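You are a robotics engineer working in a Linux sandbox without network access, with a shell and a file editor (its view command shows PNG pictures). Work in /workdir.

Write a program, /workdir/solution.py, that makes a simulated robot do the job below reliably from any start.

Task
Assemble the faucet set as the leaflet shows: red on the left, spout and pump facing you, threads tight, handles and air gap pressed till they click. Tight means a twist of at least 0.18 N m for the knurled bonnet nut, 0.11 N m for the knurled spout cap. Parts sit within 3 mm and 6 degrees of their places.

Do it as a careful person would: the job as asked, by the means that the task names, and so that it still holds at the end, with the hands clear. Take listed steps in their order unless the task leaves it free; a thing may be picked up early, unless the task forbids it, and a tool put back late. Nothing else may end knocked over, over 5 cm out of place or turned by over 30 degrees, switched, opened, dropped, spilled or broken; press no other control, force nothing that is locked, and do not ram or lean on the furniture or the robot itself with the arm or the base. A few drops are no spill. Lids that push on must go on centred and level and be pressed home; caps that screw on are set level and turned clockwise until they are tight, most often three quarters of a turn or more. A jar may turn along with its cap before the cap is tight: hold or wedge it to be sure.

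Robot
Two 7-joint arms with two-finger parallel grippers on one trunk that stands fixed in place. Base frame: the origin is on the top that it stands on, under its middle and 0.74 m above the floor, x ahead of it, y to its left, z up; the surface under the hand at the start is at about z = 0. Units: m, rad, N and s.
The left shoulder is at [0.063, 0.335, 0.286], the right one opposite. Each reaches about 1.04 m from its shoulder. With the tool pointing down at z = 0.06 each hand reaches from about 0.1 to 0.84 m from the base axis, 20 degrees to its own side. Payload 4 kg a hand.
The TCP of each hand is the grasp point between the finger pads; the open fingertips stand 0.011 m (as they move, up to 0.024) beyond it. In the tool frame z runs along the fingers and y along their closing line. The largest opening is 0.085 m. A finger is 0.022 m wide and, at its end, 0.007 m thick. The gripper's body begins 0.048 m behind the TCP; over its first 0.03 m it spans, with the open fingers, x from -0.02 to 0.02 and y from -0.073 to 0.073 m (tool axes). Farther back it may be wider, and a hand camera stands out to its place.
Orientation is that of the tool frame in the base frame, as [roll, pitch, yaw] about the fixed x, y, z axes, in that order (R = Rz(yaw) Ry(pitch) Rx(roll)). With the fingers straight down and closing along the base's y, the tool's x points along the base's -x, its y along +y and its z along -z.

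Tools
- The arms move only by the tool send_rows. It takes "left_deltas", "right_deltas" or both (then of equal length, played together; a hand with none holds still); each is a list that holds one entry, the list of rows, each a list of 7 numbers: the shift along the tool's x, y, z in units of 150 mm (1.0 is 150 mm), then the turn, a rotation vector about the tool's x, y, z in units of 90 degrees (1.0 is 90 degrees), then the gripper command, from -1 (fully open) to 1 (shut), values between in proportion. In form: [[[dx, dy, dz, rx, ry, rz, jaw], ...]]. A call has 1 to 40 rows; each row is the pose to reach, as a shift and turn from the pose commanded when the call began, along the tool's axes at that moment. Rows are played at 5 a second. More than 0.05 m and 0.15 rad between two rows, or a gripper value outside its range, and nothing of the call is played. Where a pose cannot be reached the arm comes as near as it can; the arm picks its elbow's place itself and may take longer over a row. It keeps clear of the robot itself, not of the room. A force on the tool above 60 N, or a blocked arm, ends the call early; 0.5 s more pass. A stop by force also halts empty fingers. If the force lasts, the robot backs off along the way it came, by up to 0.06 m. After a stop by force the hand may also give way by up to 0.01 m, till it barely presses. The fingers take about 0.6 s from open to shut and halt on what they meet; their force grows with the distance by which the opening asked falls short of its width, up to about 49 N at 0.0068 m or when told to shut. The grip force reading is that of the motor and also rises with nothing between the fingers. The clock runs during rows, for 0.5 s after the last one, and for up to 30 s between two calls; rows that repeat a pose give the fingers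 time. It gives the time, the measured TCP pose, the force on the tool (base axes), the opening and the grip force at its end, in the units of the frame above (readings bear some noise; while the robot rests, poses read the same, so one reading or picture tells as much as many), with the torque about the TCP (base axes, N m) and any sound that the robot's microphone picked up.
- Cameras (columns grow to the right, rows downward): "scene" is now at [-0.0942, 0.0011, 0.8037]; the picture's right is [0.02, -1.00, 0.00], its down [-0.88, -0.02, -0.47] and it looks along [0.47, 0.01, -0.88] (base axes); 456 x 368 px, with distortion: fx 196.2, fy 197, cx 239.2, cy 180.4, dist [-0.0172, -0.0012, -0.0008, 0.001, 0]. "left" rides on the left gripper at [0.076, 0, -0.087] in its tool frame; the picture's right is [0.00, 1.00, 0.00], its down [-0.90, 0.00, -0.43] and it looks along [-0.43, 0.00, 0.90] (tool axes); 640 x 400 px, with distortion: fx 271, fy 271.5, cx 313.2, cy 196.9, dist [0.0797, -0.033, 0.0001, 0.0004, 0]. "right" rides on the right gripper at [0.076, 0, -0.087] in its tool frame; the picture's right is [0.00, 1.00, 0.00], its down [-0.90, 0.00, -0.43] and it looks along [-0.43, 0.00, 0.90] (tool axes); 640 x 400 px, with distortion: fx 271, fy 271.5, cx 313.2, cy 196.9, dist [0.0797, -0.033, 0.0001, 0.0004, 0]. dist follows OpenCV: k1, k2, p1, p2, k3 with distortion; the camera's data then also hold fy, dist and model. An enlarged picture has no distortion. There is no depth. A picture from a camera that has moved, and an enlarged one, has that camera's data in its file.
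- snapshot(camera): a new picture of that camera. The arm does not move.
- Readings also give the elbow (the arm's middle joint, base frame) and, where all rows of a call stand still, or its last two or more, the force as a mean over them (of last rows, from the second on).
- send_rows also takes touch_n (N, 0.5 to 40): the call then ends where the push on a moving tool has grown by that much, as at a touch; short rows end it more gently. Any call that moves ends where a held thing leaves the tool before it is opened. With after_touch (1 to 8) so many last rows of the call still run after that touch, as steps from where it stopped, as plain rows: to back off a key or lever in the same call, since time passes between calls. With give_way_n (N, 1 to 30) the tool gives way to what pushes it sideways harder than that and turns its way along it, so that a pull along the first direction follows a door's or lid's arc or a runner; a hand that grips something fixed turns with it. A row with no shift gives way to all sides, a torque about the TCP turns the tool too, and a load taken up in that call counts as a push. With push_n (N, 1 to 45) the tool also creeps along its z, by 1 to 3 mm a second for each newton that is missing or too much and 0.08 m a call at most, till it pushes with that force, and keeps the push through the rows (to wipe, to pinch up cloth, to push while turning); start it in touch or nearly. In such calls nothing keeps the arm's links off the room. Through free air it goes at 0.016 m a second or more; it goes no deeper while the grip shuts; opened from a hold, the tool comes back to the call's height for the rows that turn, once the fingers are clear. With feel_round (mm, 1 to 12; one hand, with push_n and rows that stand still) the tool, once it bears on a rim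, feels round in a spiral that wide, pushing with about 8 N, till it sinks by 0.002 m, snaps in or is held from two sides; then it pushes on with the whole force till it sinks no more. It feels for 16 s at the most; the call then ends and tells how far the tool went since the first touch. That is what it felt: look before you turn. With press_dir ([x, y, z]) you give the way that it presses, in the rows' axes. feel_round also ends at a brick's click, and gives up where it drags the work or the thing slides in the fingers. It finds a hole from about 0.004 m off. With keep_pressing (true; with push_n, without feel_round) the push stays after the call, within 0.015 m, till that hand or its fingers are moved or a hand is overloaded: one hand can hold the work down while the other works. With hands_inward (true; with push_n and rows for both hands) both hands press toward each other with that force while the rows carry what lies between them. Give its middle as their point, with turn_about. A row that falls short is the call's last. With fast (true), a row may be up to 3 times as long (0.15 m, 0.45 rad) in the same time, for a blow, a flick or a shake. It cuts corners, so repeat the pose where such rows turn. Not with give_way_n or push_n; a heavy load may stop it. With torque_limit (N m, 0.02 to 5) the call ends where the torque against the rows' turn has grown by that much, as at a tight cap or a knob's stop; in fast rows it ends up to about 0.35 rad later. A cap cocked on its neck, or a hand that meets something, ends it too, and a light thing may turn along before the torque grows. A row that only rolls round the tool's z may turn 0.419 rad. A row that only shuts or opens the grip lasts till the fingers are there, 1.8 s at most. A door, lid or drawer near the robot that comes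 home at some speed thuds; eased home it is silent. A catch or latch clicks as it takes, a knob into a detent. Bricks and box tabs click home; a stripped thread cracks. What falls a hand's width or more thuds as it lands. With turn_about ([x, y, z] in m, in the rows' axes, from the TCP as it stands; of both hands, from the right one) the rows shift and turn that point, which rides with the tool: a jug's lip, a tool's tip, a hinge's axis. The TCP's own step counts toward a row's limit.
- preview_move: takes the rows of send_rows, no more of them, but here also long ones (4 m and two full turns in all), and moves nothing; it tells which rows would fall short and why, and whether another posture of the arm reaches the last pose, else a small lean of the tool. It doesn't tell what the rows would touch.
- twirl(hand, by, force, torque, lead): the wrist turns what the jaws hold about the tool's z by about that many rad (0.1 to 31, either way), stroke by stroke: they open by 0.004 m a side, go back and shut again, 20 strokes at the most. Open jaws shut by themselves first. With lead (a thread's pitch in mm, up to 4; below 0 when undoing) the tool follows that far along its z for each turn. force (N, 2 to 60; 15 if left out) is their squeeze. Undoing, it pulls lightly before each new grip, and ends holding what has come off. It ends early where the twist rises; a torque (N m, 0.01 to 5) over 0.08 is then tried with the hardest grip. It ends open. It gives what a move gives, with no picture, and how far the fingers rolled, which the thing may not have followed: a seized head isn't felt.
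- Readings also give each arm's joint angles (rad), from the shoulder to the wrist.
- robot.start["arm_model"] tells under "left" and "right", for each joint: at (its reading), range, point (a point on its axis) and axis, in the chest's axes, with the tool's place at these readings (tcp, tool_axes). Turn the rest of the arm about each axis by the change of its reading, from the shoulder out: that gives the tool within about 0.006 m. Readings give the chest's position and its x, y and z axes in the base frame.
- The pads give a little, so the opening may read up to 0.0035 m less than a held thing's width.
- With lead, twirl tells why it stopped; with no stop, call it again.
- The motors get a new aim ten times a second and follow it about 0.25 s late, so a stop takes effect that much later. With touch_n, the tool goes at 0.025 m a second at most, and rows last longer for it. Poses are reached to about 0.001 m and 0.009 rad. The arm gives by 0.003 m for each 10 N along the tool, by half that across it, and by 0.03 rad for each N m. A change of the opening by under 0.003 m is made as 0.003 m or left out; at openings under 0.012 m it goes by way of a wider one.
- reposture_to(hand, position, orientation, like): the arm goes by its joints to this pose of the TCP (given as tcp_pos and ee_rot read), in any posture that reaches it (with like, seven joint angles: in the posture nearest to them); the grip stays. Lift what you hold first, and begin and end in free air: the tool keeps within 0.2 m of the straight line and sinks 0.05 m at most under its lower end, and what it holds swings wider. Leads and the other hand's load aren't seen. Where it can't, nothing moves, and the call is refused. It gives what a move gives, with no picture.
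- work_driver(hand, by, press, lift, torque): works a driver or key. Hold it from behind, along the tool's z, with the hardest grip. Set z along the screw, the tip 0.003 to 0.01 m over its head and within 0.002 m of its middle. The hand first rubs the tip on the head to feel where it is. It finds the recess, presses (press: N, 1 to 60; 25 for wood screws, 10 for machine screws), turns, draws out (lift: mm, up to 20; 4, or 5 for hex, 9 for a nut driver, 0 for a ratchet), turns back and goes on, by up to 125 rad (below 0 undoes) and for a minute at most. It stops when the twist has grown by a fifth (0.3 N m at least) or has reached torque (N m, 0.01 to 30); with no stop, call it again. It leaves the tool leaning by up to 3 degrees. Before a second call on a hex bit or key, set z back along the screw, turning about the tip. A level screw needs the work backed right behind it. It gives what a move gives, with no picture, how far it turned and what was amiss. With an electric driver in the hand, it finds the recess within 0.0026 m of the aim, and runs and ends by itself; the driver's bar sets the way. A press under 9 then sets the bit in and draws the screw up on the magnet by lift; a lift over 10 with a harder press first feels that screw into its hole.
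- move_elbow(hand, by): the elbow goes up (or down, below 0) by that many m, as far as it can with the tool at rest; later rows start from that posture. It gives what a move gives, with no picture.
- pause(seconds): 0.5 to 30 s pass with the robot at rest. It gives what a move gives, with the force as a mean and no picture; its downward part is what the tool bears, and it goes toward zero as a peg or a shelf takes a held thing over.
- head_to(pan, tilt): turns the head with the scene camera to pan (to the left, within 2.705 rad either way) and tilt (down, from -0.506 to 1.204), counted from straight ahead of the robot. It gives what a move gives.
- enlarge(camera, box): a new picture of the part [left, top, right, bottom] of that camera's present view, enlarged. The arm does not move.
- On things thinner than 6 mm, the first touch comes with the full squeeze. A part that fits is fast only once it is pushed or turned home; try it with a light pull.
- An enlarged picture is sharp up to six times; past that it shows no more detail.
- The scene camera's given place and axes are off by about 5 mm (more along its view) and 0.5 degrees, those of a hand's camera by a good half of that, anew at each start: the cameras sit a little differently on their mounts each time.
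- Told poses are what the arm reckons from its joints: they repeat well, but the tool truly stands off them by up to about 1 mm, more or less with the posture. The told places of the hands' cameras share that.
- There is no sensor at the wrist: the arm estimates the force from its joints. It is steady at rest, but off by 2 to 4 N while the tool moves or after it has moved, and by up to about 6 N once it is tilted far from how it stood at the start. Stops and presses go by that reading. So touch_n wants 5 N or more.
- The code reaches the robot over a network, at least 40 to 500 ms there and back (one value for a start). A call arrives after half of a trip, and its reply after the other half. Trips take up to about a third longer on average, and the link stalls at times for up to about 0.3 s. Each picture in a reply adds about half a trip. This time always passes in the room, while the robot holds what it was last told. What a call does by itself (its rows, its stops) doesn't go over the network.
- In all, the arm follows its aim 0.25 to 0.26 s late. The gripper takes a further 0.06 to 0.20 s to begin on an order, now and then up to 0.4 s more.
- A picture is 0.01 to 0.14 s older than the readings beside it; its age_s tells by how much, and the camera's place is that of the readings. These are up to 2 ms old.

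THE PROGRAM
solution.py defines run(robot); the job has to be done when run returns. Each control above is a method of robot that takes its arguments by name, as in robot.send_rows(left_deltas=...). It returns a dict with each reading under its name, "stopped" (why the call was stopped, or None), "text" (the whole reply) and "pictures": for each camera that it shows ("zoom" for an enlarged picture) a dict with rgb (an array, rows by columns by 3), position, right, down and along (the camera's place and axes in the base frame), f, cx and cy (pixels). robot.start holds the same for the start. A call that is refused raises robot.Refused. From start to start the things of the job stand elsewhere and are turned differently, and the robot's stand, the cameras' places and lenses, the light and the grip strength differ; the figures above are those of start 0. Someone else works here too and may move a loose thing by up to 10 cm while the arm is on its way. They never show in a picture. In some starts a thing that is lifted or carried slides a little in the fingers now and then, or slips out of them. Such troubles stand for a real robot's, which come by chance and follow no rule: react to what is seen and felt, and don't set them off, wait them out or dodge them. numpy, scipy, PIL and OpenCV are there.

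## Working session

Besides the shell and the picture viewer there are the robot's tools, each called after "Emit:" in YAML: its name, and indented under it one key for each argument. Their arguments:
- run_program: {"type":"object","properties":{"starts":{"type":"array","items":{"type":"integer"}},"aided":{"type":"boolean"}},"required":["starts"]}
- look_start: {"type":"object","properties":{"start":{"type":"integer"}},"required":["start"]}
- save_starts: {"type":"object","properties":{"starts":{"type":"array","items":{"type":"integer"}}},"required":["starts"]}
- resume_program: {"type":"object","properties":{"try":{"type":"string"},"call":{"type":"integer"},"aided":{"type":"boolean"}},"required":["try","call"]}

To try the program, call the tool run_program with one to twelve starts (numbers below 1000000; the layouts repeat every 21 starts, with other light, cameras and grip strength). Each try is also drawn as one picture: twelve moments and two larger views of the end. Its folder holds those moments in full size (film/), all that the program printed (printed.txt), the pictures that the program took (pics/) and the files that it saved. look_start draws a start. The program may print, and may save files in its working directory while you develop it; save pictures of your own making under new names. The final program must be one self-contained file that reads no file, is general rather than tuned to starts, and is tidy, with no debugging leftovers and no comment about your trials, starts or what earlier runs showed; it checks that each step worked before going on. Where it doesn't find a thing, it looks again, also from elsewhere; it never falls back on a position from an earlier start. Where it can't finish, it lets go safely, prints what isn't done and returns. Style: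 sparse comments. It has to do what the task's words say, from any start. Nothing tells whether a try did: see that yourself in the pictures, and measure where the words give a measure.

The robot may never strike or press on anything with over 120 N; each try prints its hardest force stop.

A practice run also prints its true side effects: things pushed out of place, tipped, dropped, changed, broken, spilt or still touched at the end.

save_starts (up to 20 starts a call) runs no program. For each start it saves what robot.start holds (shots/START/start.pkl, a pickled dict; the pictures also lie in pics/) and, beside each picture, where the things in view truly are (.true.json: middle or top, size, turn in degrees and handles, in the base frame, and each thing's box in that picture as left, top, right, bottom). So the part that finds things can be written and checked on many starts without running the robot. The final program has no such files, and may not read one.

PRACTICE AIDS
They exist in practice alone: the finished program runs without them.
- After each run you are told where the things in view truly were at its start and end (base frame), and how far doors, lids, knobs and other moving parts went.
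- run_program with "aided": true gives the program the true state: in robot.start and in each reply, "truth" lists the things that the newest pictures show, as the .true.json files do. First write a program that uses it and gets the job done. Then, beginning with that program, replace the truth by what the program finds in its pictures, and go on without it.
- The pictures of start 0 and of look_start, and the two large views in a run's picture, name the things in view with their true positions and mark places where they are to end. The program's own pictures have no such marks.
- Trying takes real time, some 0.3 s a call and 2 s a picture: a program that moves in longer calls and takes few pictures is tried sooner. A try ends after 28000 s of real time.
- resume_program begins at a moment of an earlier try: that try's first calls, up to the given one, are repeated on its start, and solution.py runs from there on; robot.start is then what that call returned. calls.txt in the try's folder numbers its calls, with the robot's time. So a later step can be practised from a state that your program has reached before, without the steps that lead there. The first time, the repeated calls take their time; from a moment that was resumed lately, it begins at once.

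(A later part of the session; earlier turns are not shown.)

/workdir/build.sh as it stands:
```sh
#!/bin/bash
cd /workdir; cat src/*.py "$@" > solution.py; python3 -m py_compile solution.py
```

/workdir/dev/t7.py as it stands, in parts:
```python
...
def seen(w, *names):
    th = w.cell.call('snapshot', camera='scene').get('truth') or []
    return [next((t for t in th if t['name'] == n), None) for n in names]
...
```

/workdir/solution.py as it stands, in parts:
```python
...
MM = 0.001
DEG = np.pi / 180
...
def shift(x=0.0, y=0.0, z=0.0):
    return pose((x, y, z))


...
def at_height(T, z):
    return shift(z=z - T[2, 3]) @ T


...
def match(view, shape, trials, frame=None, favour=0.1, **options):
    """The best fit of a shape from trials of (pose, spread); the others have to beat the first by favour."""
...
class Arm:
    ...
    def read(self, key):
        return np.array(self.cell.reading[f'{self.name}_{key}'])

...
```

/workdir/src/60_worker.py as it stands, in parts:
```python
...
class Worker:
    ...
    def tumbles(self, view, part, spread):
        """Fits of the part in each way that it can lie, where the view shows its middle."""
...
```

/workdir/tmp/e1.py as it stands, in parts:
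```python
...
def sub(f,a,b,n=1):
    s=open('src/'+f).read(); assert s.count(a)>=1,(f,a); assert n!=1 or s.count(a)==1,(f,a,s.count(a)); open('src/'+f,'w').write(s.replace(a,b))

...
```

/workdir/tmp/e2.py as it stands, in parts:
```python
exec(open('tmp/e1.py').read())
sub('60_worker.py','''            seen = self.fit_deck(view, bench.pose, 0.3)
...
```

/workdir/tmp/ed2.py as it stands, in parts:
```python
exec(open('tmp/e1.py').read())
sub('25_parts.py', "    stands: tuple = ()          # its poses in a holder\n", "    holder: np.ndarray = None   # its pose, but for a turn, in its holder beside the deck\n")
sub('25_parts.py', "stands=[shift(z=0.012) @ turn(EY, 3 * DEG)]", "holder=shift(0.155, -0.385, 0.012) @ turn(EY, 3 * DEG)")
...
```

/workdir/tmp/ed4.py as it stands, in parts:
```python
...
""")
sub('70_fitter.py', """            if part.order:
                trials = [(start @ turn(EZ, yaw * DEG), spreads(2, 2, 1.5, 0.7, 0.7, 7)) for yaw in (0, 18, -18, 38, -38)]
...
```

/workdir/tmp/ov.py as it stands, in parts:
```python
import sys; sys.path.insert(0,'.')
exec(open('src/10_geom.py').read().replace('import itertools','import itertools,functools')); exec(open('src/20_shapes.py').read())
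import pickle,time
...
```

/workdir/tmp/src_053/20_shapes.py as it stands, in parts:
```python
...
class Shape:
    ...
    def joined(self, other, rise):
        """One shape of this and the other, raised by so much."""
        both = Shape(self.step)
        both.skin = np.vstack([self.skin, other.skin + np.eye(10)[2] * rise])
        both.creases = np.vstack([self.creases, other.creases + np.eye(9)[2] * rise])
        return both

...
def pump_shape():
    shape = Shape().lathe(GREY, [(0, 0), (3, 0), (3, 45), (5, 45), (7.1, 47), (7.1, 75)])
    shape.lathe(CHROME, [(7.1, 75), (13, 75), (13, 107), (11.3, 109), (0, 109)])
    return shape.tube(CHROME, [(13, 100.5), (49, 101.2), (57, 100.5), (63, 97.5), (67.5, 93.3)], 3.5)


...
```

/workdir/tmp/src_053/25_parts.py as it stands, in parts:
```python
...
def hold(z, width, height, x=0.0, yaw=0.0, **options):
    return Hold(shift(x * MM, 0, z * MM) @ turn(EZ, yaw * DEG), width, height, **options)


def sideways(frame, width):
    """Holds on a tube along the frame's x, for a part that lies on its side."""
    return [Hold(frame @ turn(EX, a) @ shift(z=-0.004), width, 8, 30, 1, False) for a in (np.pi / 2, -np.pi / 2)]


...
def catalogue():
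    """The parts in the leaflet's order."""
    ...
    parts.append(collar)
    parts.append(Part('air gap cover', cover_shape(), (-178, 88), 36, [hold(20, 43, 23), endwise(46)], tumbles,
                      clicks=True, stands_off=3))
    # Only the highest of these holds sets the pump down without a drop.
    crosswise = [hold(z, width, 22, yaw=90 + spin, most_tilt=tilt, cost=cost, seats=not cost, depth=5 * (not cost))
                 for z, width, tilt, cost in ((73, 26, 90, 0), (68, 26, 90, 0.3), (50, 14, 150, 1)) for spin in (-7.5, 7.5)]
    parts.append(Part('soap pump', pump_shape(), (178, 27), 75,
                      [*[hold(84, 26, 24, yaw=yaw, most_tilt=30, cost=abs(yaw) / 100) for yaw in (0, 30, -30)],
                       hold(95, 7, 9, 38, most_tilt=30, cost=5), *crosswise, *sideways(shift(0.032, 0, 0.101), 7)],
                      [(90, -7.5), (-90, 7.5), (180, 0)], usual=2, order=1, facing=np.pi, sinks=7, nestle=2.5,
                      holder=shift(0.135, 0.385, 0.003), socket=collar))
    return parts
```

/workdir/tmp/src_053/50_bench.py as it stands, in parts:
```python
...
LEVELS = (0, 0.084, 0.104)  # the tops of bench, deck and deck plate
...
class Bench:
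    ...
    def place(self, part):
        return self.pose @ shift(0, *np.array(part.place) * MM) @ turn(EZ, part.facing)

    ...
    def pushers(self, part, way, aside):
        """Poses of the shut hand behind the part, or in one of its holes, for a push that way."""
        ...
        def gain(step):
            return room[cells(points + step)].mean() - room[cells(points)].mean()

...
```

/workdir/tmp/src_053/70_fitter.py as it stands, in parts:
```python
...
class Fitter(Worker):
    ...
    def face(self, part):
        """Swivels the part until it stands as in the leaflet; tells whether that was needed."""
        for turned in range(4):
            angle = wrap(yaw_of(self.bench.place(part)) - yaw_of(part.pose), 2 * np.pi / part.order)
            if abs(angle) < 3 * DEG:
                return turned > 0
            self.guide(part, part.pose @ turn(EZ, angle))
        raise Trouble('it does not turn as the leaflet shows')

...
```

```bash
cd /workdir && python3 - <<'EOF'
exec(open('tmp/e1.py').read())
sub('20_shapes.py',"(67.5, 93.3)], 3.5)","(67.5, 93.3)], 4.1)")
sub('25_parts.py',"hold(95, 7, 9, 38, most_tilt=30, cost=5), *crosswise, *sideways(shift(0.032, 0, 0.101), 7)]","hold(95, 8, 9, 38, most_tilt=30, cost=5), *crosswise, *sideways(shift(0.032, 0, 0.101), 8)]")
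sub('70_fitter.py',"if abs(angle) < 3 * DEG:","if abs(angle) < 2.5 * DEG:")
EOF
./build.sh; awk 'length>126{print FILENAME": "FNR": "length": "$0}' src/*.py
python3 - <<'EOF'
import importlib.util,collections
for f in ('tmp/solution_053.py','solution.py'):
    s=importlib.util.spec_from_file_location('s',f); m=importlib.util.module_from_spec(s); import sys; sys.modules['s']=m; s.loader.exec_module(m)
    p=m.catalogue()[-1]
    print(f,collections.Counter((round(g.width*1000),g.seats) for g in p.grips))
EOF
```

```text
src/20_shapes.py: 80: 132:         profile = [(corner - 0.1, low), (corner, low), (corner, high - bevel), (corner - bevel, high), (corner - bevel - 0.1, high)]
src/50_bench.py: 327: 127:             for (T, run_up), arm in itertools.product(self.pushers(part, way, aside) if gain(drag) > 0.004 else (), self.arms):
src/60_worker.py: 329: 128:             other = match(view, part.shape, [(max(self.tumbles(view, part, spread), key=lambda seen: seen.weight).pose, close)])
src/60_worker.py: 375: 129:         mouth, both = at_height(place, LEVELS[1])[:3, 3], part.shape.joined(socket.shape, (socket.place[1] - part.place[1]) * MM)
tmp/solution_053.py Counter({(26, True): 46, (14, False): 40, (26, False): 28, (7, False): 20, (7, True): 10})
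solution.py Counter({(26, True): 46, (14, False): 40, (26, False): 28, (8, False): 20, (8, True): 10})
```

```bash
cd /workdir && sed -n 72,90p src/20_shapes.py && sed -n 315,335p src/50_bench.py
```

```text
        ends = np.array([(1, 1, 0), (-1, 1, 0), (-1, -1, 0), (1, -1, 0)]) * [*inner, 0]
        points, out = [], []
        for i in range(4):
            count = int(np.linalg.norm(ends[i] - ends[i - 1]) / self.step) + 2
            bend = np.linspace(0, 1, int(1.6 * corner / self.step))
            points += [*np.linspace(ends[i - 1], ends[i], count), *[ends[i]] * len(bend)]
            out += [(np.cos(a), np.sin(a), 0) for a in np.pi / 2 * (i + np.r_[np.zeros(count), bend])]
        points, out = np.array(points), np.array(out)
        profile = [(corner - 0.1, low), (corner, low), (corner, high - bevel), (corner - bevel, high), (corner - bevel - 0.1, high)]
        profile = profile if bevel > 0.1 else profile[:2] + [(corner, high), profile[-1]]
        return self.sweep(finish, profile, T, lambda r: (points + out * r, out))

    def joined(self, other, rise):
        """One shape of this and the other, raised by so much."""
        both = Shape(self.step)
        both.skin = np.vstack([self.skin, other.skin + np.eye(10)[2] * rise])
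        both.creases = np.vstack([self.creases, other.creases + np.eye(9)[2] * rise])
        return both

    def nudges(self, part, relief, aside):
        """Pushes with shut fingers, so far aside of its middle, priced by the room that they leave the part."""
        everything, room, points = self.relief(), self.room(relief, 0.03), part.points(0.004) + EZ * 0.002

        def gain(step):
            return room[cells(points + step)].mean() - room[cells(points)].mean()

        for way in circle(1, 0.39):
            steps = list(itertools.takewhile(lambda step: relief.touching(points + step) <= relief.touching(points),
                                             np.outer(np.arange(0.015, 0.24, 0.01), way)))
            tried = sum(np.linalg.norm(part.middle - at) < 0.015 and way @ other > 0.7 for at, other in part.pushes)
            push, drag = (max(some, key=gain, default=0 * way) for some in (steps[:7], steps))
            for (T, run_up), arm in itertools.product(self.pushers(part, way, aside) if gain(drag) > 0.004 else (), self.arms):
                take = self.stance(arm, everything if run_up else relief, T, 0, TAKE_RISE)
                for step in np.outer((1, 0.75, 0.5), push if run_up else drag) if take.cost < np.inf else ():
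                    stroke = step + way * run_up
                    price = relief.price(apply(T, hand_points(0)) + np.linspace(0 * way, stroke, 10)[:, None])
                    if price < np.inf and gain(step) > 0.003 and arm.links.inverse(pose(stroke) @ T)[0] is not None:
                        yield Move(take.cost + price + 6 * tried - 150 * gain(step), arm, 0, take, stroke)

    def plan(self, part, seat=True):
```

```bash
cd /workdir && python3 - <<'EOF'
exec(open('tmp/e1.py').read())
sub('70_fitter.py',"if abs(angle) < 2.5 * DEG:","if abs(angle) < 3 * DEG:")
sub('20_shapes.py',"""        profile = [(corner - 0.1, low), (corner, low), (corner, high - bevel), (corner - bevel, high), (corner - bevel - 0.1, high)]
""","""        profile = [(corner - 0.1, low), (corner, low), (corner, high - bevel), (corner - bevel, high),
                   (corner - bevel - 0.1, high)]
""")
sub('50_bench.py',"""            for (T, run_up), arm in itertools.product(self.pushers(part, way, aside) if gain(drag) > 0.004 else (), self.arms):
""","""            pushers = self.pushers(part, way, aside) if gain(drag) > 0.004 else ()
            for (T, run_up), arm in itertools.product(pushers, self.arms):
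""")
sub('60_worker.py',"""            other = match(view, part.shape, [(max(self.tumbles(view, part, spread), key=lambda seen: seen.weight).pose, close)])
""","""            other = max(self.tumbles(view, part, spread), key=lambda seen: seen.weight)
            other = match(view, part.shape, [(other.pose, close)])
""")
sub('60_worker.py',"""        mouth, both = at_height(place, LEVELS[1])[:3, 3], part.shape.joined(socket.shape, (socket.place[1] - part.place[1]) * MM)
""","""        mouth = at_height(place, LEVELS[1])[:3, 3]
        both = part.shape.joined(socket.shape, (socket.place[1] - part.place[1]) * MM)
""")
EOF
./build.sh; diff solution.py tmp/solution_053.py; OMP_NUM_THREADS=1 timeout 560 python3 dev/mock.py 1 'pump collar' 'soap pump' 2>&1 | tail -15; grep -c Traceback tmp/mock/log.txt
```

```text
183,184c183
<         profile = [(corner - 0.1, low), (corner, low), (corner, high - bevel), (corner - bevel, high),
<                    (corner - bevel - 0.1, high)]
---
>         profile = [(corner - 0.1, low), (corner, low), (corner, high - bevel), (corner - bevel, high), (corner - bevel - 0.1, high)]
284c283
<     return shape.tube(CHROME, [(13, 100.5), (49, 101.2), (57, 100.5), (63, 97.5), (67.5, 93.3)], 4.1)
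---
>     return shape.tube(CHROME, [(13, 100.5), (49, 101.2), (57, 100.5), (63, 97.5), (67.5, 93.3)], 3.5)
519c518
<                        hold(95, 8, 9, 38, most_tilt=30, cost=5), *crosswise, *sideways(shift(0.032, 0, 0.101), 8)],
---
>                        hold(95, 7, 9, 38, most_tilt=30, cost=5), *crosswise, *sideways(shift(0.032, 0, 0.101), 7)],
537,538c536
<     axes = np.column_stack([picture[k] for k in ('right', 'down', 'along')])
<     return pose(picture['position'], Rotation.from_matrix(axes).as_matrix())
---
>     return pose(picture['position'], np.column_stack([picture[k] for k in ('right', 'down', 'along')]))
1402,1403c1400
<             pushers = self.pushers(part, way, aside) if gain(drag) > 0.004 else ()
<             for (T, run_up), arm in itertools.product(pushers, self.arms):
---
>             for (T, run_up), arm in itertools.product(self.pushers(part, way, aside) if gain(drag) > 0.004 else (), self.arms):
1612,1620c1609,1613
<             best, score = None, 0
<             for offset in sorted(itertools.product((0, -5, 5), (0, -5, 5), range(-24, 25, 4)), key=np.linalg.norm):
<                 start = pose(view.eye[:3, :3] @ offset * MM) @ tool
<                 seen = fit(view, [(pads, start)], spread, frame, rounds=(1, 0.4, 0.15, 0, 0)) @ start
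<                 best, score = max((best, score), (seen, agreement(view, [(pads, seen)], 0)), key=lambda pair: pair[1])
<                 if score > 0.92:
<                     break
<             if score > 0.6:
<                 arm.camera = inv(best) @ view.eye
---
>             starts = [pose(depth * MM * view.eye[:3, 2]) @ tool for depth in (0, -4, 4)]
>             seen = [fit(view, [(pads, T)], spread, frame, rounds=(1, 0.4, 0.15, 0, 0)) @ T for T in starts]
>             scores = [agreement(view, [(pads, T)], 0) for T in seen]
>             if max(scores) > 0.6:
>                 arm.camera = inv(seen[np.argmax(scores)]) @ view.eye
1632,1633d1624
<             for aside in circle(0.018, 0.014) if seen.edge < 0.7 else ():
<                 seen = max(seen, self.fit_deck(view, pose(aside) @ bench.pose, 0.3), key=lambda seen: seen.edge)
1774,1775c1765
<             other = max(self.tumbles(view, part, spread), key=lambda seen: seen.weight)
<             other = match(view, part.shape, [(other.pose, close)])
---
>             other = match(view, part.shape, [(max(self.tumbles(view, part, spread), key=lambda seen: seen.weight).pose, close)])
1821,1822c1811
<         mouth = at_height(place, LEVELS[1])[:3, 3]
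<         both = part.shape.joined(socket.shape, (socket.place[1] - part.place[1]) * MM)
---
>         mouth, both = at_height(place, LEVELS[1])[:3, 3], part.shape.joined(socket.shape, (socket.place[1] - part.place[1]) * MM)
0
```

```bash
cd /workdir && ./build.sh && cp -r src tmp/src_054 && cp solution.py tmp/solution_054.py && grep -n "open(\|truth\|import " solution.py | head -20
```

```text
2:import contextlib
3:import dataclasses
4:import functools
5:import itertools
6:import re
8:import cv2
9:import numpy as np
10:from scipy import ndimage
11:from scipy.optimize import least_squares
12:from scipy.spatial import cKDTree
13:from scipy.spatial.transform import Rotation
```

Emit:
run_program:
  starts: [226,228,229,230,231,232,233,234,235,236,237,238]

```text
start 226: the program ran to its end; ended at 1343 s after 599 calls; force stops 0; side effects: none; picture: runs/055_start226/film.png
truly, at the start (base frame, m): hot cartridge middle [0.319, 0.462, 0.032], turned -55.0 degrees; cold cartridge middle [0.102, -0.191, 0.032], turned -18.0 degrees; deck plate middle [0.209, 0.066, 0.01], turned -102.0 degrees; swivel spout middle [0.436, -0.285, 0.056], turned -90.0 degrees; soap pump collar middle [0.251, 0.491, 0.018], turned 86.0 degrees; soap pump middle [0.494, 0.456, 0.009], turned -54.0 degrees; knurled bonnet nut middle [0.219, 0.361, 0.009], turned -70.0 degrees; hot faucet handle middle [0.464, 0.259, 0.034], turned 13.0 degrees; knurled bonnet nut middle [0.256, -0.425, 0.009], turned -142.0 degrees; cold faucet handle middle [0.461, -0.144, 0.034], turned 10.0 degrees; knurled spout cap middle [0.376, -0.175, 0.012], turned -101.0 degrees; air gap cap middle [0.326, 0.574, 0.009], turned 69.0 degrees; air gap cover middle [0.242, -0.35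, 0.023], turned 7.0 degrees; leaflet middle [0.662, 0.059, 0.133], turned -79.0 degrees
truly, at the end (base frame, m): hot cartridge middle [0.365, 0.2, 0.126], turned -114.0 degrees; deck plate middle [0.366, 0.099, 0.094], turned -90.0 degrees; swivel spout middle [0.283, 0.1, 0.151], turned -90.0 degrees; soap pump collar middle [0.365, 0.278, 0.084], turned 112.0 degrees; soap pump middle [0.334, 0.278, 0.082], turned -89.0 degrees; knurled bonnet nut middle [0.365, 0.0, 0.12], turned -111.0 degrees; hot faucet handle middle [0.365, 0.2, 0.139], turned 90.0 degrees; cold faucet handle middle [0.365, 0.0, 0.139], turned 90.0 degrees; knurled spout cap middle [0.365, 0.1, 0.181], turned -82.0 degrees; air gap cap middle [0.365, -0.078, 0.115], turned 39.0 degrees; air gap cover middle [0.365, -0.078, 0.111], turned 71.0 degrees

start 228: the program ran to its end; ended at 1489 s after 615 calls; force stops 0; side effects: none; picture: runs/055_start228/film.png
truly, at the start (base frame, m): cold cartridge middle [0.203, -0.134, 0.032], turned 135.0 degrees; deck plate middle [0.111, 0.028, 0.01], turned 80.0 degrees; swivel spout middle [0.386, -0.185, 0.056], turned -90.0 degrees; soap pump collar middle [0.53, 0.497, 0.018], turned 177.0 degrees; soap pump middle [0.444, 0.67, 0.009], turned -6.0 degrees; hot faucet handle middle [0.381, 0.482, 0.034], turned -51.0 degrees; knurled bonnet nut middle [0.591, -0.167, 0.009], turned -92.0 degrees; cold faucet handle middle [0.467, -0.096, 0.034], turned -61.0 degrees; knurled spout cap middle [0.374, -0.251, 0.012], turned -177.0 degrees; air gap cap middle [0.558, 0.561, 0.009], turned 152.0 degrees; air gap cover middle [0.203, -0.038, 0.023], turned 171.0 degrees; leaflet middle [0.558, 0.188, 0.133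], turned -105.0 degrees; pocket screw box middle [0.45, 0.76, 0.038], turned 5.0 degrees
truly, at the end (base frame, m): deck plate middle [0.316, 0.201, 0.094], turned 90.0 degrees; swivel spout middle [0.233, 0.2, 0.151], turned -90.0 degrees; soap pump collar middle [0.314, 0.377, 0.084], turned -155.0 degrees; soap pump middle [0.284, 0.377, 0.082], turned -91.0 degrees; hot faucet handle middle [0.316, 0.3, 0.139], turned 179.0 degrees; cold faucet handle middle [0.315, 0.1, 0.139], turned -90.0 degrees; knurled spout cap middle [0.315, 0.2, 0.181], turned 96.0 degrees; air gap cap middle [0.315, 0.022, 0.115], turned 61.0 degrees; air gap cover middle [0.315, 0.022, 0.111], turned 37.0 degrees

start 229: the program ran to its end; ended at 1285 s after 619 calls; force stops 0; side effects: none; picture: runs/055_start229/film.png
truly, at the start (base frame, m): hot cartridge middle [0.244, 0.072, 0.032], turned -154.0 degrees; cold cartridge middle [0.464, -0.107, 0.032], turned -31.0 degrees; deck plate middle [0.147, -0.092, 0.01], turned 61.0 degrees; swivel spout middle [0.436, -0.485, 0.056], turned -90.0 degrees; soap pump collar middle [0.471, -0.039, 0.018], turned 139.0 degrees; soap pump middle [0.509, 0.355, 0.009], turned 173.0 degrees; knurled bonnet nut middle [0.562, 0.336, 0.009], turned 122.0 degrees; hot faucet handle middle [0.49, 0.148, 0.034], turned -120.0 degrees; knurled bonnet nut middle [0.132, -0.412, 0.009], turned 96.0 degrees; cold faucet handle middle [0.426, -0.415, 0.034], turned -77.0 degrees; knurled spout cap middle [0.38, -0.668, 0.012], turned 49.0 degrees; air gap cap middle [0.284, 0.298, 0.009], turned -145.0 degrees; air gap cover middle [0.186, -0.332, 0.023], turned -17.0 degrees
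truly, at the end (base frame, m): hot cartridge middle [0.366, 0.0, 0.126], turned 55.0 degrees; cold cartridge middle [0.366, -0.2, 0.126], turned -17.0 degrees; deck plate middle [0.366, -0.1, 0.094], turned -90.0 degrees; swivel spout middle [0.283, -0.1, 0.151], turned -90.0 degrees; soap pump collar middle [0.366, 0.079, 0.084], turned 55.0 degrees; soap pump middle [0.336, 0.079, 0.082], turned -89.0 degrees; knurled bonnet nut middle [0.365, 0.0, 0.12], turned 65.0 degrees; hot faucet handle middle [0.366, 0.0, 0.139], turned 0.0 degrees; cold faucet handle middle [0.366, -0.2, 0.139], turned -90.0 degrees; knurled spout cap middle [0.365, -0.1, 0.181], turned 99.0 degrees; air gap cap middle [0.365, -0.278, 0.115], turned -40.0 degrees; air gap cover middle [0.365, -0.278, 0.111], turned 28.0 degrees

start 230: the program ran to its end; ended at 1605 s after 679 calls; force stops 0; side effects: none; picture: runs/055_start230/film.png
truly, at the start (base frame, m): hot cartridge middle [0.502, 0.518, 0.032], turned 159.0 degrees; cold cartridge middle [0.244, -0.309, 0.032], turned 177.0 degrees; deck plate middle [0.2, -0.055, 0.01], turned 92.0 degrees; swivel spout middle [0.436, -0.335, 0.056], turned -90.0 degrees; soap pump collar middle [0.195, 0.539, 0.018], turned 157.0 degrees; soap pump middle [0.48, 0.445, 0.009], turned -113.0 degrees; knurled bonnet nut middle [0.65, 0.393, 0.009], turned -57.0 degrees; hot faucet handle middle [0.471, 0.285, 0.034], turned 129.0 degrees; knurled bonnet nut middle [0.355, -0.467, 0.009], turned 180.0 degrees; cold faucet handle middle [0.619, -0.199, 0.034], turned -103.0 degrees; knurled spout cap middle [0.22, -0.247, 0.012], turned 137.0 degrees; air gap cap middle [0.279, 0.42, 0.009], turned 92.0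 degrees; air gap cover middle [0.476, -0.235, 0.023], turned -129.0 degrees
truly, at the end (base frame, m): hot cartridge middle [0.365, 0.15, 0.126], turned -173.0 degrees; cold cartridge middle [0.365, -0.05, 0.126], turned -169.0 degrees; deck plate middle [0.366, 0.049, 0.094], turned 90.0 degrees; swivel spout middle [0.283, 0.05, 0.151], turned -90.0 degrees; soap pump collar middle [0.364, 0.227, 0.084], turned 179.0 degrees; soap pump middle [0.334, 0.227, 0.082], turned -89.0 degrees; knurled bonnet nut middle [0.365, 0.15, 0.12], turned -89.0 degrees; hot faucet handle middle [0.365, 0.15, 0.139], turned 0.0 degrees; cold faucet handle middle [0.365, -0.05, 0.139], turned 179.0 degrees; knurled spout cap middle [0.365, 0.05, 0.181], turned 159.0 degrees; air gap cap middle [0.365, -0.128, 0.115], turned -43.0 degrees; air gap cover middle [0.365, -0.128, 0.111], turned -159.0 degrees
spout: it slipped out of the fingers

start 231: the program ran to its end; ended at 1361 s after 617 calls; force stops 0; side effects: none; picture: runs/055_start231/film.png
truly, at the start (base frame, m): hot cartridge middle [0.541, 0.514, 0.032], turned 137.0 degrees; cold cartridge middle [0.184, -0.298, 0.032], turned -27.0 degrees; deck plate middle [0.13, -0.099, 0.01], turned -82.0 degrees; swivel spout middle [0.436, -0.335, 0.056], turned -90.0 degrees; soap pump collar middle [0.145, 0.205, 0.018], turned -131.0 degrees; soap pump middle [0.494, 0.234, 0.009], turned -170.0 degrees; knurled bonnet nut middle [0.257, 0.38, 0.009], turned -17.0 degrees; hot faucet handle middle [0.461, 0.232, 0.034], turned 53.0 degrees; knurled bonnet nut middle [0.477, -0.119, 0.009], turned -177.0 degrees; cold faucet handle middle [0.602, -0.223, 0.034], turned -175.0 degrees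; knurled spout cap middle [0.629, -0.384, 0.012], turned 103.0 degrees; air gap cap middle [0.209, 0.309, 0.009], turned -9.0 degrees; air gap cover middle [0.336, -0.498, 0.023], turned 6.0 degrees; leaflet middle [0.65, 0.102, 0.133], turned -84.0 degrees
truly, at the end (base frame, m): hot cartridge middle [0.364, 0.15, 0.126], turned 137.0 degrees; deck plate middle [0.366, 0.05, 0.094], turned -90.0 degrees; swivel spout middle [0.283, 0.05, 0.151], turned -90.0 degrees; soap pump collar middle [0.365, 0.229, 0.084], turned -40.0 degrees; soap pump middle [0.334, 0.228, 0.082], turned -90.0 degrees; knurled bonnet nut middle [0.365, 0.15, 0.12], turned -75.0 degrees; hot faucet handle middle [0.364, 0.15, 0.139], turned 0.0 degrees; knurled bonnet nut middle [0.365, -0.05, 0.12], turned -171.0 degrees; cold faucet handle middle [0.364, -0.05, 0.139], turned 0.0 degrees; knurled spout cap middle [0.365, 0.05, 0.181], turned 16.0 degrees; air gap cover middle [0.365, -0.128, 0.111], turned 141.0 degrees

start 232: the program ran to its end; ended at 1993 s after 994 calls; force stops 0; side effects: none; picture: runs/055_start232/film.png
truly, at the start (base frame, m): hot cartridge middle [0.414, 0.336, 0.032], turned -65.0 degrees; cold cartridge middle [0.268, -0.172, 0.032], turned -87.0 degrees; deck plate middle [0.157, 0.154, 0.01], turned -103.0 degrees; swivel spout middle [0.436, -0.385, 0.056], turned -90.0 degrees; soap pump collar middle [0.584, 0.285, 0.018], turned -73.0 degrees; soap pump middle [0.47, 0.385, 0.058], turned -90.0 degrees; knurled bonnet nut middle [0.239, 0.414, 0.009], turned 8.0 degrees; hot faucet handle middle [0.504, 0.2, 0.034], turned 112.0 degrees; knurled bonnet nut middle [0.196, -0.319, 0.009], turned 86.0 degrees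; cold faucet handle middle [0.468, -0.067, 0.034], turned 132.0 degrees; knurled spout cap middle [0.326, -0.494, 0.012], turned 78.0 degrees; air gap cap middle [0.57, 0.409, 0.009], turned 177.0 degrees; air gap cover middle [0.405, -0.305, 0.023], turned -61.0 degrees; leaflet middle [0.682, -0.03, 0.133], turned -95.0 degrees
truly, at the end (base frame, m): hot cartridge middle [0.364, 0.1, 0.126], turned 101.0 degrees; cold cartridge middle [0.365, -0.1, 0.126], turned 94.0 degrees; deck plate middle [0.366, 0.001, 0.094], turned 90.0 degrees; swivel spout middle [0.283, 0.0, 0.151], turned -90.0 degrees; soap pump collar middle [0.364, 0.177, 0.084], turned 18.0 degrees; soap pump middle [0.334, 0.178, 0.082], turned -92.0 degrees; knurled bonnet nut middle [0.365, 0.1, 0.12], turned 95.0 degrees; hot faucet handle middle [0.364, 0.1, 0.139], turned -90.0 degrees; knurled bonnet nut middle [0.365, -0.1, 0.12], turned -162.0 degrees; cold faucet handle middle [0.365, -0.1, 0.139], turned 180.0 degrees; knurled spout cap middle [0.365, 0.0, 0.181], turned -144.0 degrees; air gap cap middle [0.365, -0.178, 0.115], turned 41.0 degrees; air gap cover middle [0.365, -0.178, 0.111], turned -76.0 degrees
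hot bonnet nut: it slipped out of the fingers
hot bonnet nut: it slipped out of the fingers
cold handle: it does not go on
cold handle: it slipped out of the fingers
cold handle: it slipped out of the fingers

start 233: the program ran to its end; ended at 1606 s after 637 calls; force stops 0; side effects: none; picture: runs/055_start233/film.png
truly, at the start (base frame, m): hot cartridge middle [0.261, 0.059, 0.032], turned 86.0 degrees; cold cartridge middle [0.491, -0.577, 0.032], turned -38.0 degrees; deck plate middle [0.224, -0.105, 0.01], turned -81.0 degrees; swivel spout middle [0.436, -0.485, 0.056], turned -90.0 degrees; soap pump collar middle [0.212, 0.268, 0.018], turned -80.0 degrees; soap pump middle [0.475, 0.292, 0.009], turned 126.0 degrees; knurled bonnet nut middle [0.372, 0.47, 0.009], turned -79.0 degrees; hot faucet handle middle [0.473, 0.174, 0.034], turned 159.0 degrees; knurled bonnet nut middle [0.112, -0.216, 0.009], turned -10.0 degrees; cold faucet handle middle [0.492, -0.354, 0.034], turned -1.0 degrees; knurled spout cap middle [0.389, -0.6, 0.012], turned -74.0 degrees; air gap cap middle [0.422, 0.356, 0.009], turned 38.0 degrees; air gap cover middle [0.191, -0.335, 0.023], turned 20.0 degrees
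truly, at the end (base frame, m): hot cartridge middle [0.365, 0.0, 0.126], turned -35.0 degrees; cold cartridge middle [0.365, -0.2, 0.126], turned 113.0 degrees; deck plate middle [0.364, -0.099, 0.094], turned -90.0 degrees; swivel spout middle [0.283, -0.1, 0.151], turned -90.0 degrees; soap pump collar middle [0.364, 0.079, 0.084], turned 142.0 degrees; soap pump middle [0.334, 0.079, 0.082], turned -89.0 degrees; knurled bonnet nut middle [0.365, -0.2, 0.12], turned 80.0 degrees; hot faucet handle middle [0.365, 0.0, 0.139], turned -90.0 degrees; cold faucet handle middle [0.365, -0.2, 0.139], turned -180.0 degrees; knurled spout cap middle [0.365, -0.1, 0.181], turned 171.0 degrees; air gap cap middle [0.365, -0.278, 0.115], turned -127.0 degrees; air gap cover middle [0.365, -0.278, 0.111], turned 6.0 degrees

start 234: the program ran to its end; ended at 1688 s after 660 calls; force stops 0; side effects: none; picture: runs/055_start234/film.png
truly, at the start (base frame, m): hot cartridge middle [0.222, 0.248, 0.032], turned -68.0 degrees; cold cartridge middle [0.221, -0.231, 0.032], turned 65.0 degrees; deck plate middle [0.224, 0.071, 0.01], turned -86.0 degrees; swivel spout middle [0.436, -0.335, 0.056], turned -90.0 degrees; soap pump collar middle [0.185, 0.436, 0.018], turned -165.0 degrees; soap pump middle [0.47, 0.435, 0.058], turned -90.0 degrees; knurled bonnet nut middle [0.273, 0.6, 0.009], turned -144.0 degrees; hot faucet handle middle [0.421, 0.339, 0.034], turned 54.0 degrees; knurled bonnet nut middle [0.464, 0.058, 0.009], turned -3.0 degrees; cold faucet handle middle [0.443, -0.197, 0.034], turned -109.0 degrees; knurled spout cap middle [0.069, -0.161, 0.012], turned -148.0 degrees; air gap cap middle [0.402, 0.574, 0.009], turned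 11.0 degrees; air gap cover middle [0.165, -0.156, 0.023], turned 55.0 degrees
truly, at the end (base frame, m): hot cartridge middle [0.365, 0.15, 0.126], turned 81.0 degrees; cold cartridge middle [0.366, -0.05, 0.126], turned 20.0 degrees; deck plate middle [0.366, 0.049, 0.094], turned 90.0 degrees; swivel spout middle [0.283, 0.049, 0.151], turned -89.0 degrees; soap pump collar middle [0.365, 0.229, 0.084], turned -137.0 degrees; soap pump middle [0.335, 0.229, 0.082], turned -91.0 degrees; knurled bonnet nut middle [0.365, -0.05, 0.12], turned 135.0 degrees; hot faucet handle middle [0.365, 0.15, 0.139], turned -90.0 degrees; knurled bonnet nut middle [0.365, 0.15, 0.12], turned 146.0 degrees; cold faucet handle middle [0.366, -0.05, 0.139], turned 1.0 degrees; knurled spout cap middle [0.365, 0.05, 0.181], turned -132.0 degrees; air gap cap middle [0.365, -0.128, 0.115], turned 87.0 degrees; air gap cover middle [0.365, -0.128, 0.111], turned -21.0 degrees
spout cap: the fingers did not get it
hot handle: it slipped out of the fingers
hot handle: it slipped out of the fingers

start 235: the program ran to its end; ended at 1300 s after 620 calls; force stops 0; side effects: none; picture: runs/055_start235/film.png
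truly, at the start (base frame, m): hot cartridge middle [0.418, 0.287, 0.032], turned 19.0 degrees; cold cartridge middle [0.156, -0.345, 0.032], turned 144.0 degrees; deck plate middle [0.226, -0.014, 0.01], turned -77.0 degrees; swivel spout middle [0.436, -0.385, 0.056], turned -90.0 degrees; soap pump collar middle [0.176, 0.248, 0.018], turned 154.0 degrees; soap pump middle [0.47, 0.385, 0.058], turned -90.0 degrees; knurled bonnet nut middle [0.174, 0.165, 0.009], turned 0.0 degrees; hot faucet handle middle [0.504, 0.148, 0.034], turned -13.0 degrees; knurled bonnet nut middle [0.082, -0.133, 0.009], turned 42.0 degrees; cold faucet handle middle [0.485, -0.278, 0.034], turned -19.0 degrees; knurled spout cap middle [0.468, -0.467, 0.012], turned -160.0 degrees; air gap cap middle [0.232, 0.323, 0.009], turned -75.0 degrees; air gap cover middle [0.205, -0.522, 0.023], turned -53.0 degrees; leaflet middle [0.659, -0.066, 0.133], turned -91.0 degrees
truly, at the end (base frame, m): hot cartridge middle [0.365, 0.1, 0.126], turned 19.0 degrees; deck plate middle [0.366, -0.001, 0.094], turned -90.0 degrees; swivel spout middle [0.283, 0.0, 0.151], turned -90.0 degrees; soap pump collar middle [0.365, 0.178, 0.084], turned -102.0 degrees; soap pump middle [0.334, 0.179, 0.082], turned -91.0 degrees; hot faucet handle middle [0.365, 0.1, 0.139], turned 1.0 degrees; cold faucet handle middle [0.365, -0.1, 0.139], turned 1.0 degrees; knurled spout cap middle [0.365, 0.0, 0.181], turned -136.0 degrees; air gap cover middle [0.365, -0.178, 0.111], turned 67.0 degrees

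start 236: the program ran to its end; ended at 1488 s after 697 calls; force stops 0; side effects: none; picture: runs/055_start236/film.png
truly, at the start (base frame, m): hot cartridge middle [0.237, 0.459, 0.032], turned -44.0 degrees; deck plate middle [0.206, -0.125, 0.01], turned -68.0 degrees; swivel spout middle [0.436, -0.485, 0.056], turned -90.0 degrees; soap pump collar middle [0.242, 0.393, 0.018], turned 33.0 degrees; soap pump middle [0.502, 0.11, 0.009], turned -91.0 degrees; knurled bonnet nut middle [0.147, 0.25, 0.009], turned 42.0 degrees; hot faucet handle middle [0.407, 0.179, 0.034], turned -102.0 degrees; knurled bonnet nut middle [0.494, -0.08, 0.009], turned -52.0 degrees; cold faucet handle middle [0.49, -0.312, 0.034], turned 7.0 degrees; knurled spout cap middle [0.47, -0.578, 0.012], turned 96.0 degrees; air gap cap middle [0.247, 0.097, 0.009], turned 167.0 degrees; air gap cover middle [0.264, -0.296, 0.023], turned -173.0 degrees; leaflet middle [0.647, -0.11, 0.133], turned -91.0 degrees
truly, at the end (base frame, m): hot cartridge middle [0.365, 0.0, 0.126], turned -119.0 degrees; deck plate middle [0.366, -0.099, 0.094], turned -90.0 degrees; swivel spout middle [0.283, -0.1, 0.151], turned -90.0 degrees; soap pump collar middle [0.364, 0.079, 0.084], turned 93.0 degrees; soap pump middle [0.333, 0.079, 0.082], turned -91.0 degrees; hot faucet handle middle [0.365, 0.0, 0.139], turned 90.0 degrees; knurled bonnet nut middle [0.365, 0.0, 0.12], turned 123.0 degrees; cold faucet handle middle [0.365, -0.2, 0.139], turned 180.0 degrees; knurled spout cap middle [0.365, -0.1, 0.181], turned -139.0 degrees; air gap cap middle [0.365, -0.278, 0.115], turned 92.0 degrees; air gap cover middle [0.365, -0.278, 0.111], turned 82.0 degrees

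start 237: the program ran to its end; ended at 2100 s after 827 calls; force stops 0; side effects: none; picture: runs/055_start237/film.png
truly, at the start (base frame, m): hot cartridge middle [0.29, 0.447, 0.032], turned 19.0 degrees; cold cartridge middle [0.457, -0.101, 0.032], turned 113.0 degrees; deck plate middle [0.456, 0.103, 0.01], turned -88.0 degrees; swivel spout middle [0.436, -0.335, 0.056], turned -90.0 degrees; soap pump collar middle [0.202, 0.206, 0.018], turned 27.0 degrees; soap pump middle [0.505, 0.487, 0.009], turned 64.0 degrees; knurled bonnet nut middle [0.197, 0.282, 0.009], turned -115.0 degrees; hot faucet handle middle [0.472, 0.317, 0.034], turned 90.0 degrees; knurled bonnet nut middle [0.275, -0.405, 0.009], turned -114.0 degrees; cold faucet handle middle [0.435, -0.218, 0.034], turned 106.0 degrees; knurled spout cap middle [0.178, -0.391, 0.012], turned -168.0 degrees; air gap cap middle [0.396, 0.555, 0.009], turned -21.0 degrees; air gap cover middle [0.239, -0.289, 0.023], turned 123.0 degrees; leaflet middle [0.607, -0.004, 0.133], turned -91.0 degrees
truly, at the end (base frame, m): hot cartridge middle [0.365, 0.15, 0.126], turned -41.0 degrees; cold cartridge middle [0.46, -0.05, 0.014], turned -53.0 degrees; deck plate middle [0.456, 0.103, 0.01], turned -88.0 degrees; swivel spout middle [0.436, -0.335, 0.056], turned -90.0 degrees; soap pump collar middle [0.202, 0.206, 0.018], turned 27.0 degrees; soap pump middle [0.505, 0.487, 0.009], turned 64.0 degrees; knurled bonnet nut middle [0.197, 0.282, 0.009], turned -115.0 degrees; hot faucet handle middle [0.472, 0.317, 0.034], turned 90.0 degrees; knurled bonnet nut middle [0.275, -0.405, 0.009], turned -114.0 degrees; cold faucet handle middle [0.435, -0.218, 0.034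], turned 106.0 degrees; knurled spout cap middle [0.178, -0.391, 0.012], turned -168.0 degrees; air gap cap middle [0.396, 0.555, 0.009], turned -21.0 degrees; air gap cover middle [0.239, -0.289, 0.023], turned 123.0 degrees
cold cartridge: it slipped out of the fingers
cold cartridge: there is no way to take it
cold cartridge: there is no way to take it
cold cartridge: there is no way to take it
cold cartridge: there is no way to take it
cold cartridge: there is no way to take it
cold cartridge: the cold cartridge is nowhere to be seen
cold cartridge: there is no way to take it
cold cartridge: there is no way to take it
Not done, since it gave up on the cold cartridge: cold cartridge, deck plate, hot bonnet nut, cold bonnet nut, spout, spout cap, hot handle, cold handle, air gap cap, pump collar, air gap cover, soap pump, last look

start 238: the program ran to its end; ended at 1611 s after 737 calls; force stops 0; side effects: none; picture: runs/055_start238/film.png
truly, at the start (base frame, m): hot cartridge middle [0.184, 0.05, 0.032], turned -1.0 degrees; cold cartridge middle [0.476, -0.285, 0.032], turned 126.0 degrees; deck plate middle [0.182, -0.111, 0.01], turned -93.0 degrees; swivel spout middle [0.386, -0.435, 0.056], turned -90.0 degrees; soap pump collar middle [0.075, 0.214, 0.018], turned -45.0 degrees; soap pump middle [0.462, 0.389, 0.009], turned 158.0 degrees; knurled bonnet nut middle [0.22, 0.441, 0.009], turned 45.0 degrees; hot faucet handle middle [0.375, 0.25, 0.034], turned -123.0 degrees; knurled bonnet nut middle [0.372, -0.499, 0.009], turned 48.0 degrees; cold faucet handle middle [0.461, -0.207, 0.034], turned 37.0 degrees; knurled spout cap middle [0.422, -0.367, 0.012], turned -134.0 degrees; air gap cap middle [0.087, 0.042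, 0.009], turned -144.0 degrees; air gap cover middle [0.566, -0.445, 0.023], turned -123.0 degrees; leaflet middle [0.628, -0.018, 0.133], turned -88.0 degrees; cabinet screw box middle [0.47, -0.61, 0.038], turned -6.0 degrees; silicone tube middle [0.67, -0.63, 0.145], turned -90.0 degrees
truly, at the end (base frame, m): cold cartridge middle [0.315, -0.149, 0.126], turned 25.0 degrees; deck plate middle [0.315, -0.051, 0.094], turned 90.0 degrees; swivel spout middle [0.233, -0.05, 0.151], turned -90.0 degrees; soap pump collar middle [0.314, 0.128, 0.084], turned 90.0 degrees; soap pump middle [0.284, 0.128, 0.082], turned -90.0 degrees; hot faucet handle middle [0.315, 0.05, 0.139], turned -180.0 degrees; cold faucet handle middle [0.315, -0.149, 0.139], turned 180.0 degrees; knurled spout cap middle [0.315, -0.05, 0.181], turned -136.0 degrees; air gap cover middle [0.315, -0.228, 0.111], turned 12.0 degrees
cold bonnet nut: it slipped out of the fingers
cold bonnet nut: the arm did not get there
cold bonnet nut: the arm did not get there
spout: it slipped out of the fingers
```

```bash
cd /workdir && cat runs/055_start237/printed.txt | head -30; cat tmp/s5.py; grep -c . runs/055_start237/calls.txt; sed -n 1,5p runs/055_start237/calls.txt | cut -c1-200
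```

```text
cold cartridge: it slipped out of the fingers
cold cartridge: there is no way to take it
cold cartridge: there is no way to take it
cold cartridge: there is no way to take it
cold cartridge: there is no way to take it
cold cartridge: there is no way to take it
cold cartridge: the cold cartridge is nowhere to be seen
cold cartridge: there is no way to take it
cold cartridge: there is no way to take it
Not done, since it gave up on the cold cartridge: cold cartridge, deck plate, hot bonnet nut, cold bonnet nut, spout, spout cap, hot handle, cold handle, air gap cap, pump collar, air gap cover, soap pump, last look
import sys, cv2, numpy as np, glob, os
exec(open('dev/off.py').read())
ims=[]
for a in sys.argv[2:]:
    if '_start' in a: run=a; continue
    f='runs/%s/pics/%03d_zoom.png'%(run,int(a))
    ims.append(label(cv2.resize(cv2.imread(f),(480,300),interpolation=cv2.INTER_AREA),run[4:]+' '+a))
sheet(ims,int(sys.argv[1]))
827
1 2.1 s send_rows
2 2.6 s preview_move
3 11.5 s send_rows
4 15.2 s send_rows
5 16.4 s send_rows
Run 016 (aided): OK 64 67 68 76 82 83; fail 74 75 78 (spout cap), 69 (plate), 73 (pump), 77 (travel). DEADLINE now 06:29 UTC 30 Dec
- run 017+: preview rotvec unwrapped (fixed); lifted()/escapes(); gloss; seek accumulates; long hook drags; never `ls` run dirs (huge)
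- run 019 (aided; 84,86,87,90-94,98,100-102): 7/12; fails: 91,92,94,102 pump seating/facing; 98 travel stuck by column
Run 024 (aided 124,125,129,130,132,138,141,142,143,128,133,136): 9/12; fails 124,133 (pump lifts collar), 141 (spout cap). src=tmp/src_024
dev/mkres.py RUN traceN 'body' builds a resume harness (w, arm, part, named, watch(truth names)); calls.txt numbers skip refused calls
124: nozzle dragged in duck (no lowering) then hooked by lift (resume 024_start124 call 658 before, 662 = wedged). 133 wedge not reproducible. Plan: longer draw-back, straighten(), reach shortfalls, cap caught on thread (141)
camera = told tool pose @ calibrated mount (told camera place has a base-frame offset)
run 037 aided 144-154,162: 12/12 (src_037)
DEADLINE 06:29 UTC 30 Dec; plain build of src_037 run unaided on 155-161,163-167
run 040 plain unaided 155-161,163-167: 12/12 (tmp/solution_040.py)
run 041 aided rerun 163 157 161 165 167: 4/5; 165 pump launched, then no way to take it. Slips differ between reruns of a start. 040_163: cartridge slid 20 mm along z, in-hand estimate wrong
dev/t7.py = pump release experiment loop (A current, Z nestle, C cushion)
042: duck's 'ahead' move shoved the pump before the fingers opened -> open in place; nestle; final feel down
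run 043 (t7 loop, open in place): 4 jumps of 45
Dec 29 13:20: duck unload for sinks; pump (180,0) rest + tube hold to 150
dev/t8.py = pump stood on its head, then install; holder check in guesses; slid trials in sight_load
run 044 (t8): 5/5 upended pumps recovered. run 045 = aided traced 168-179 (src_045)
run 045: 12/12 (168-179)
```

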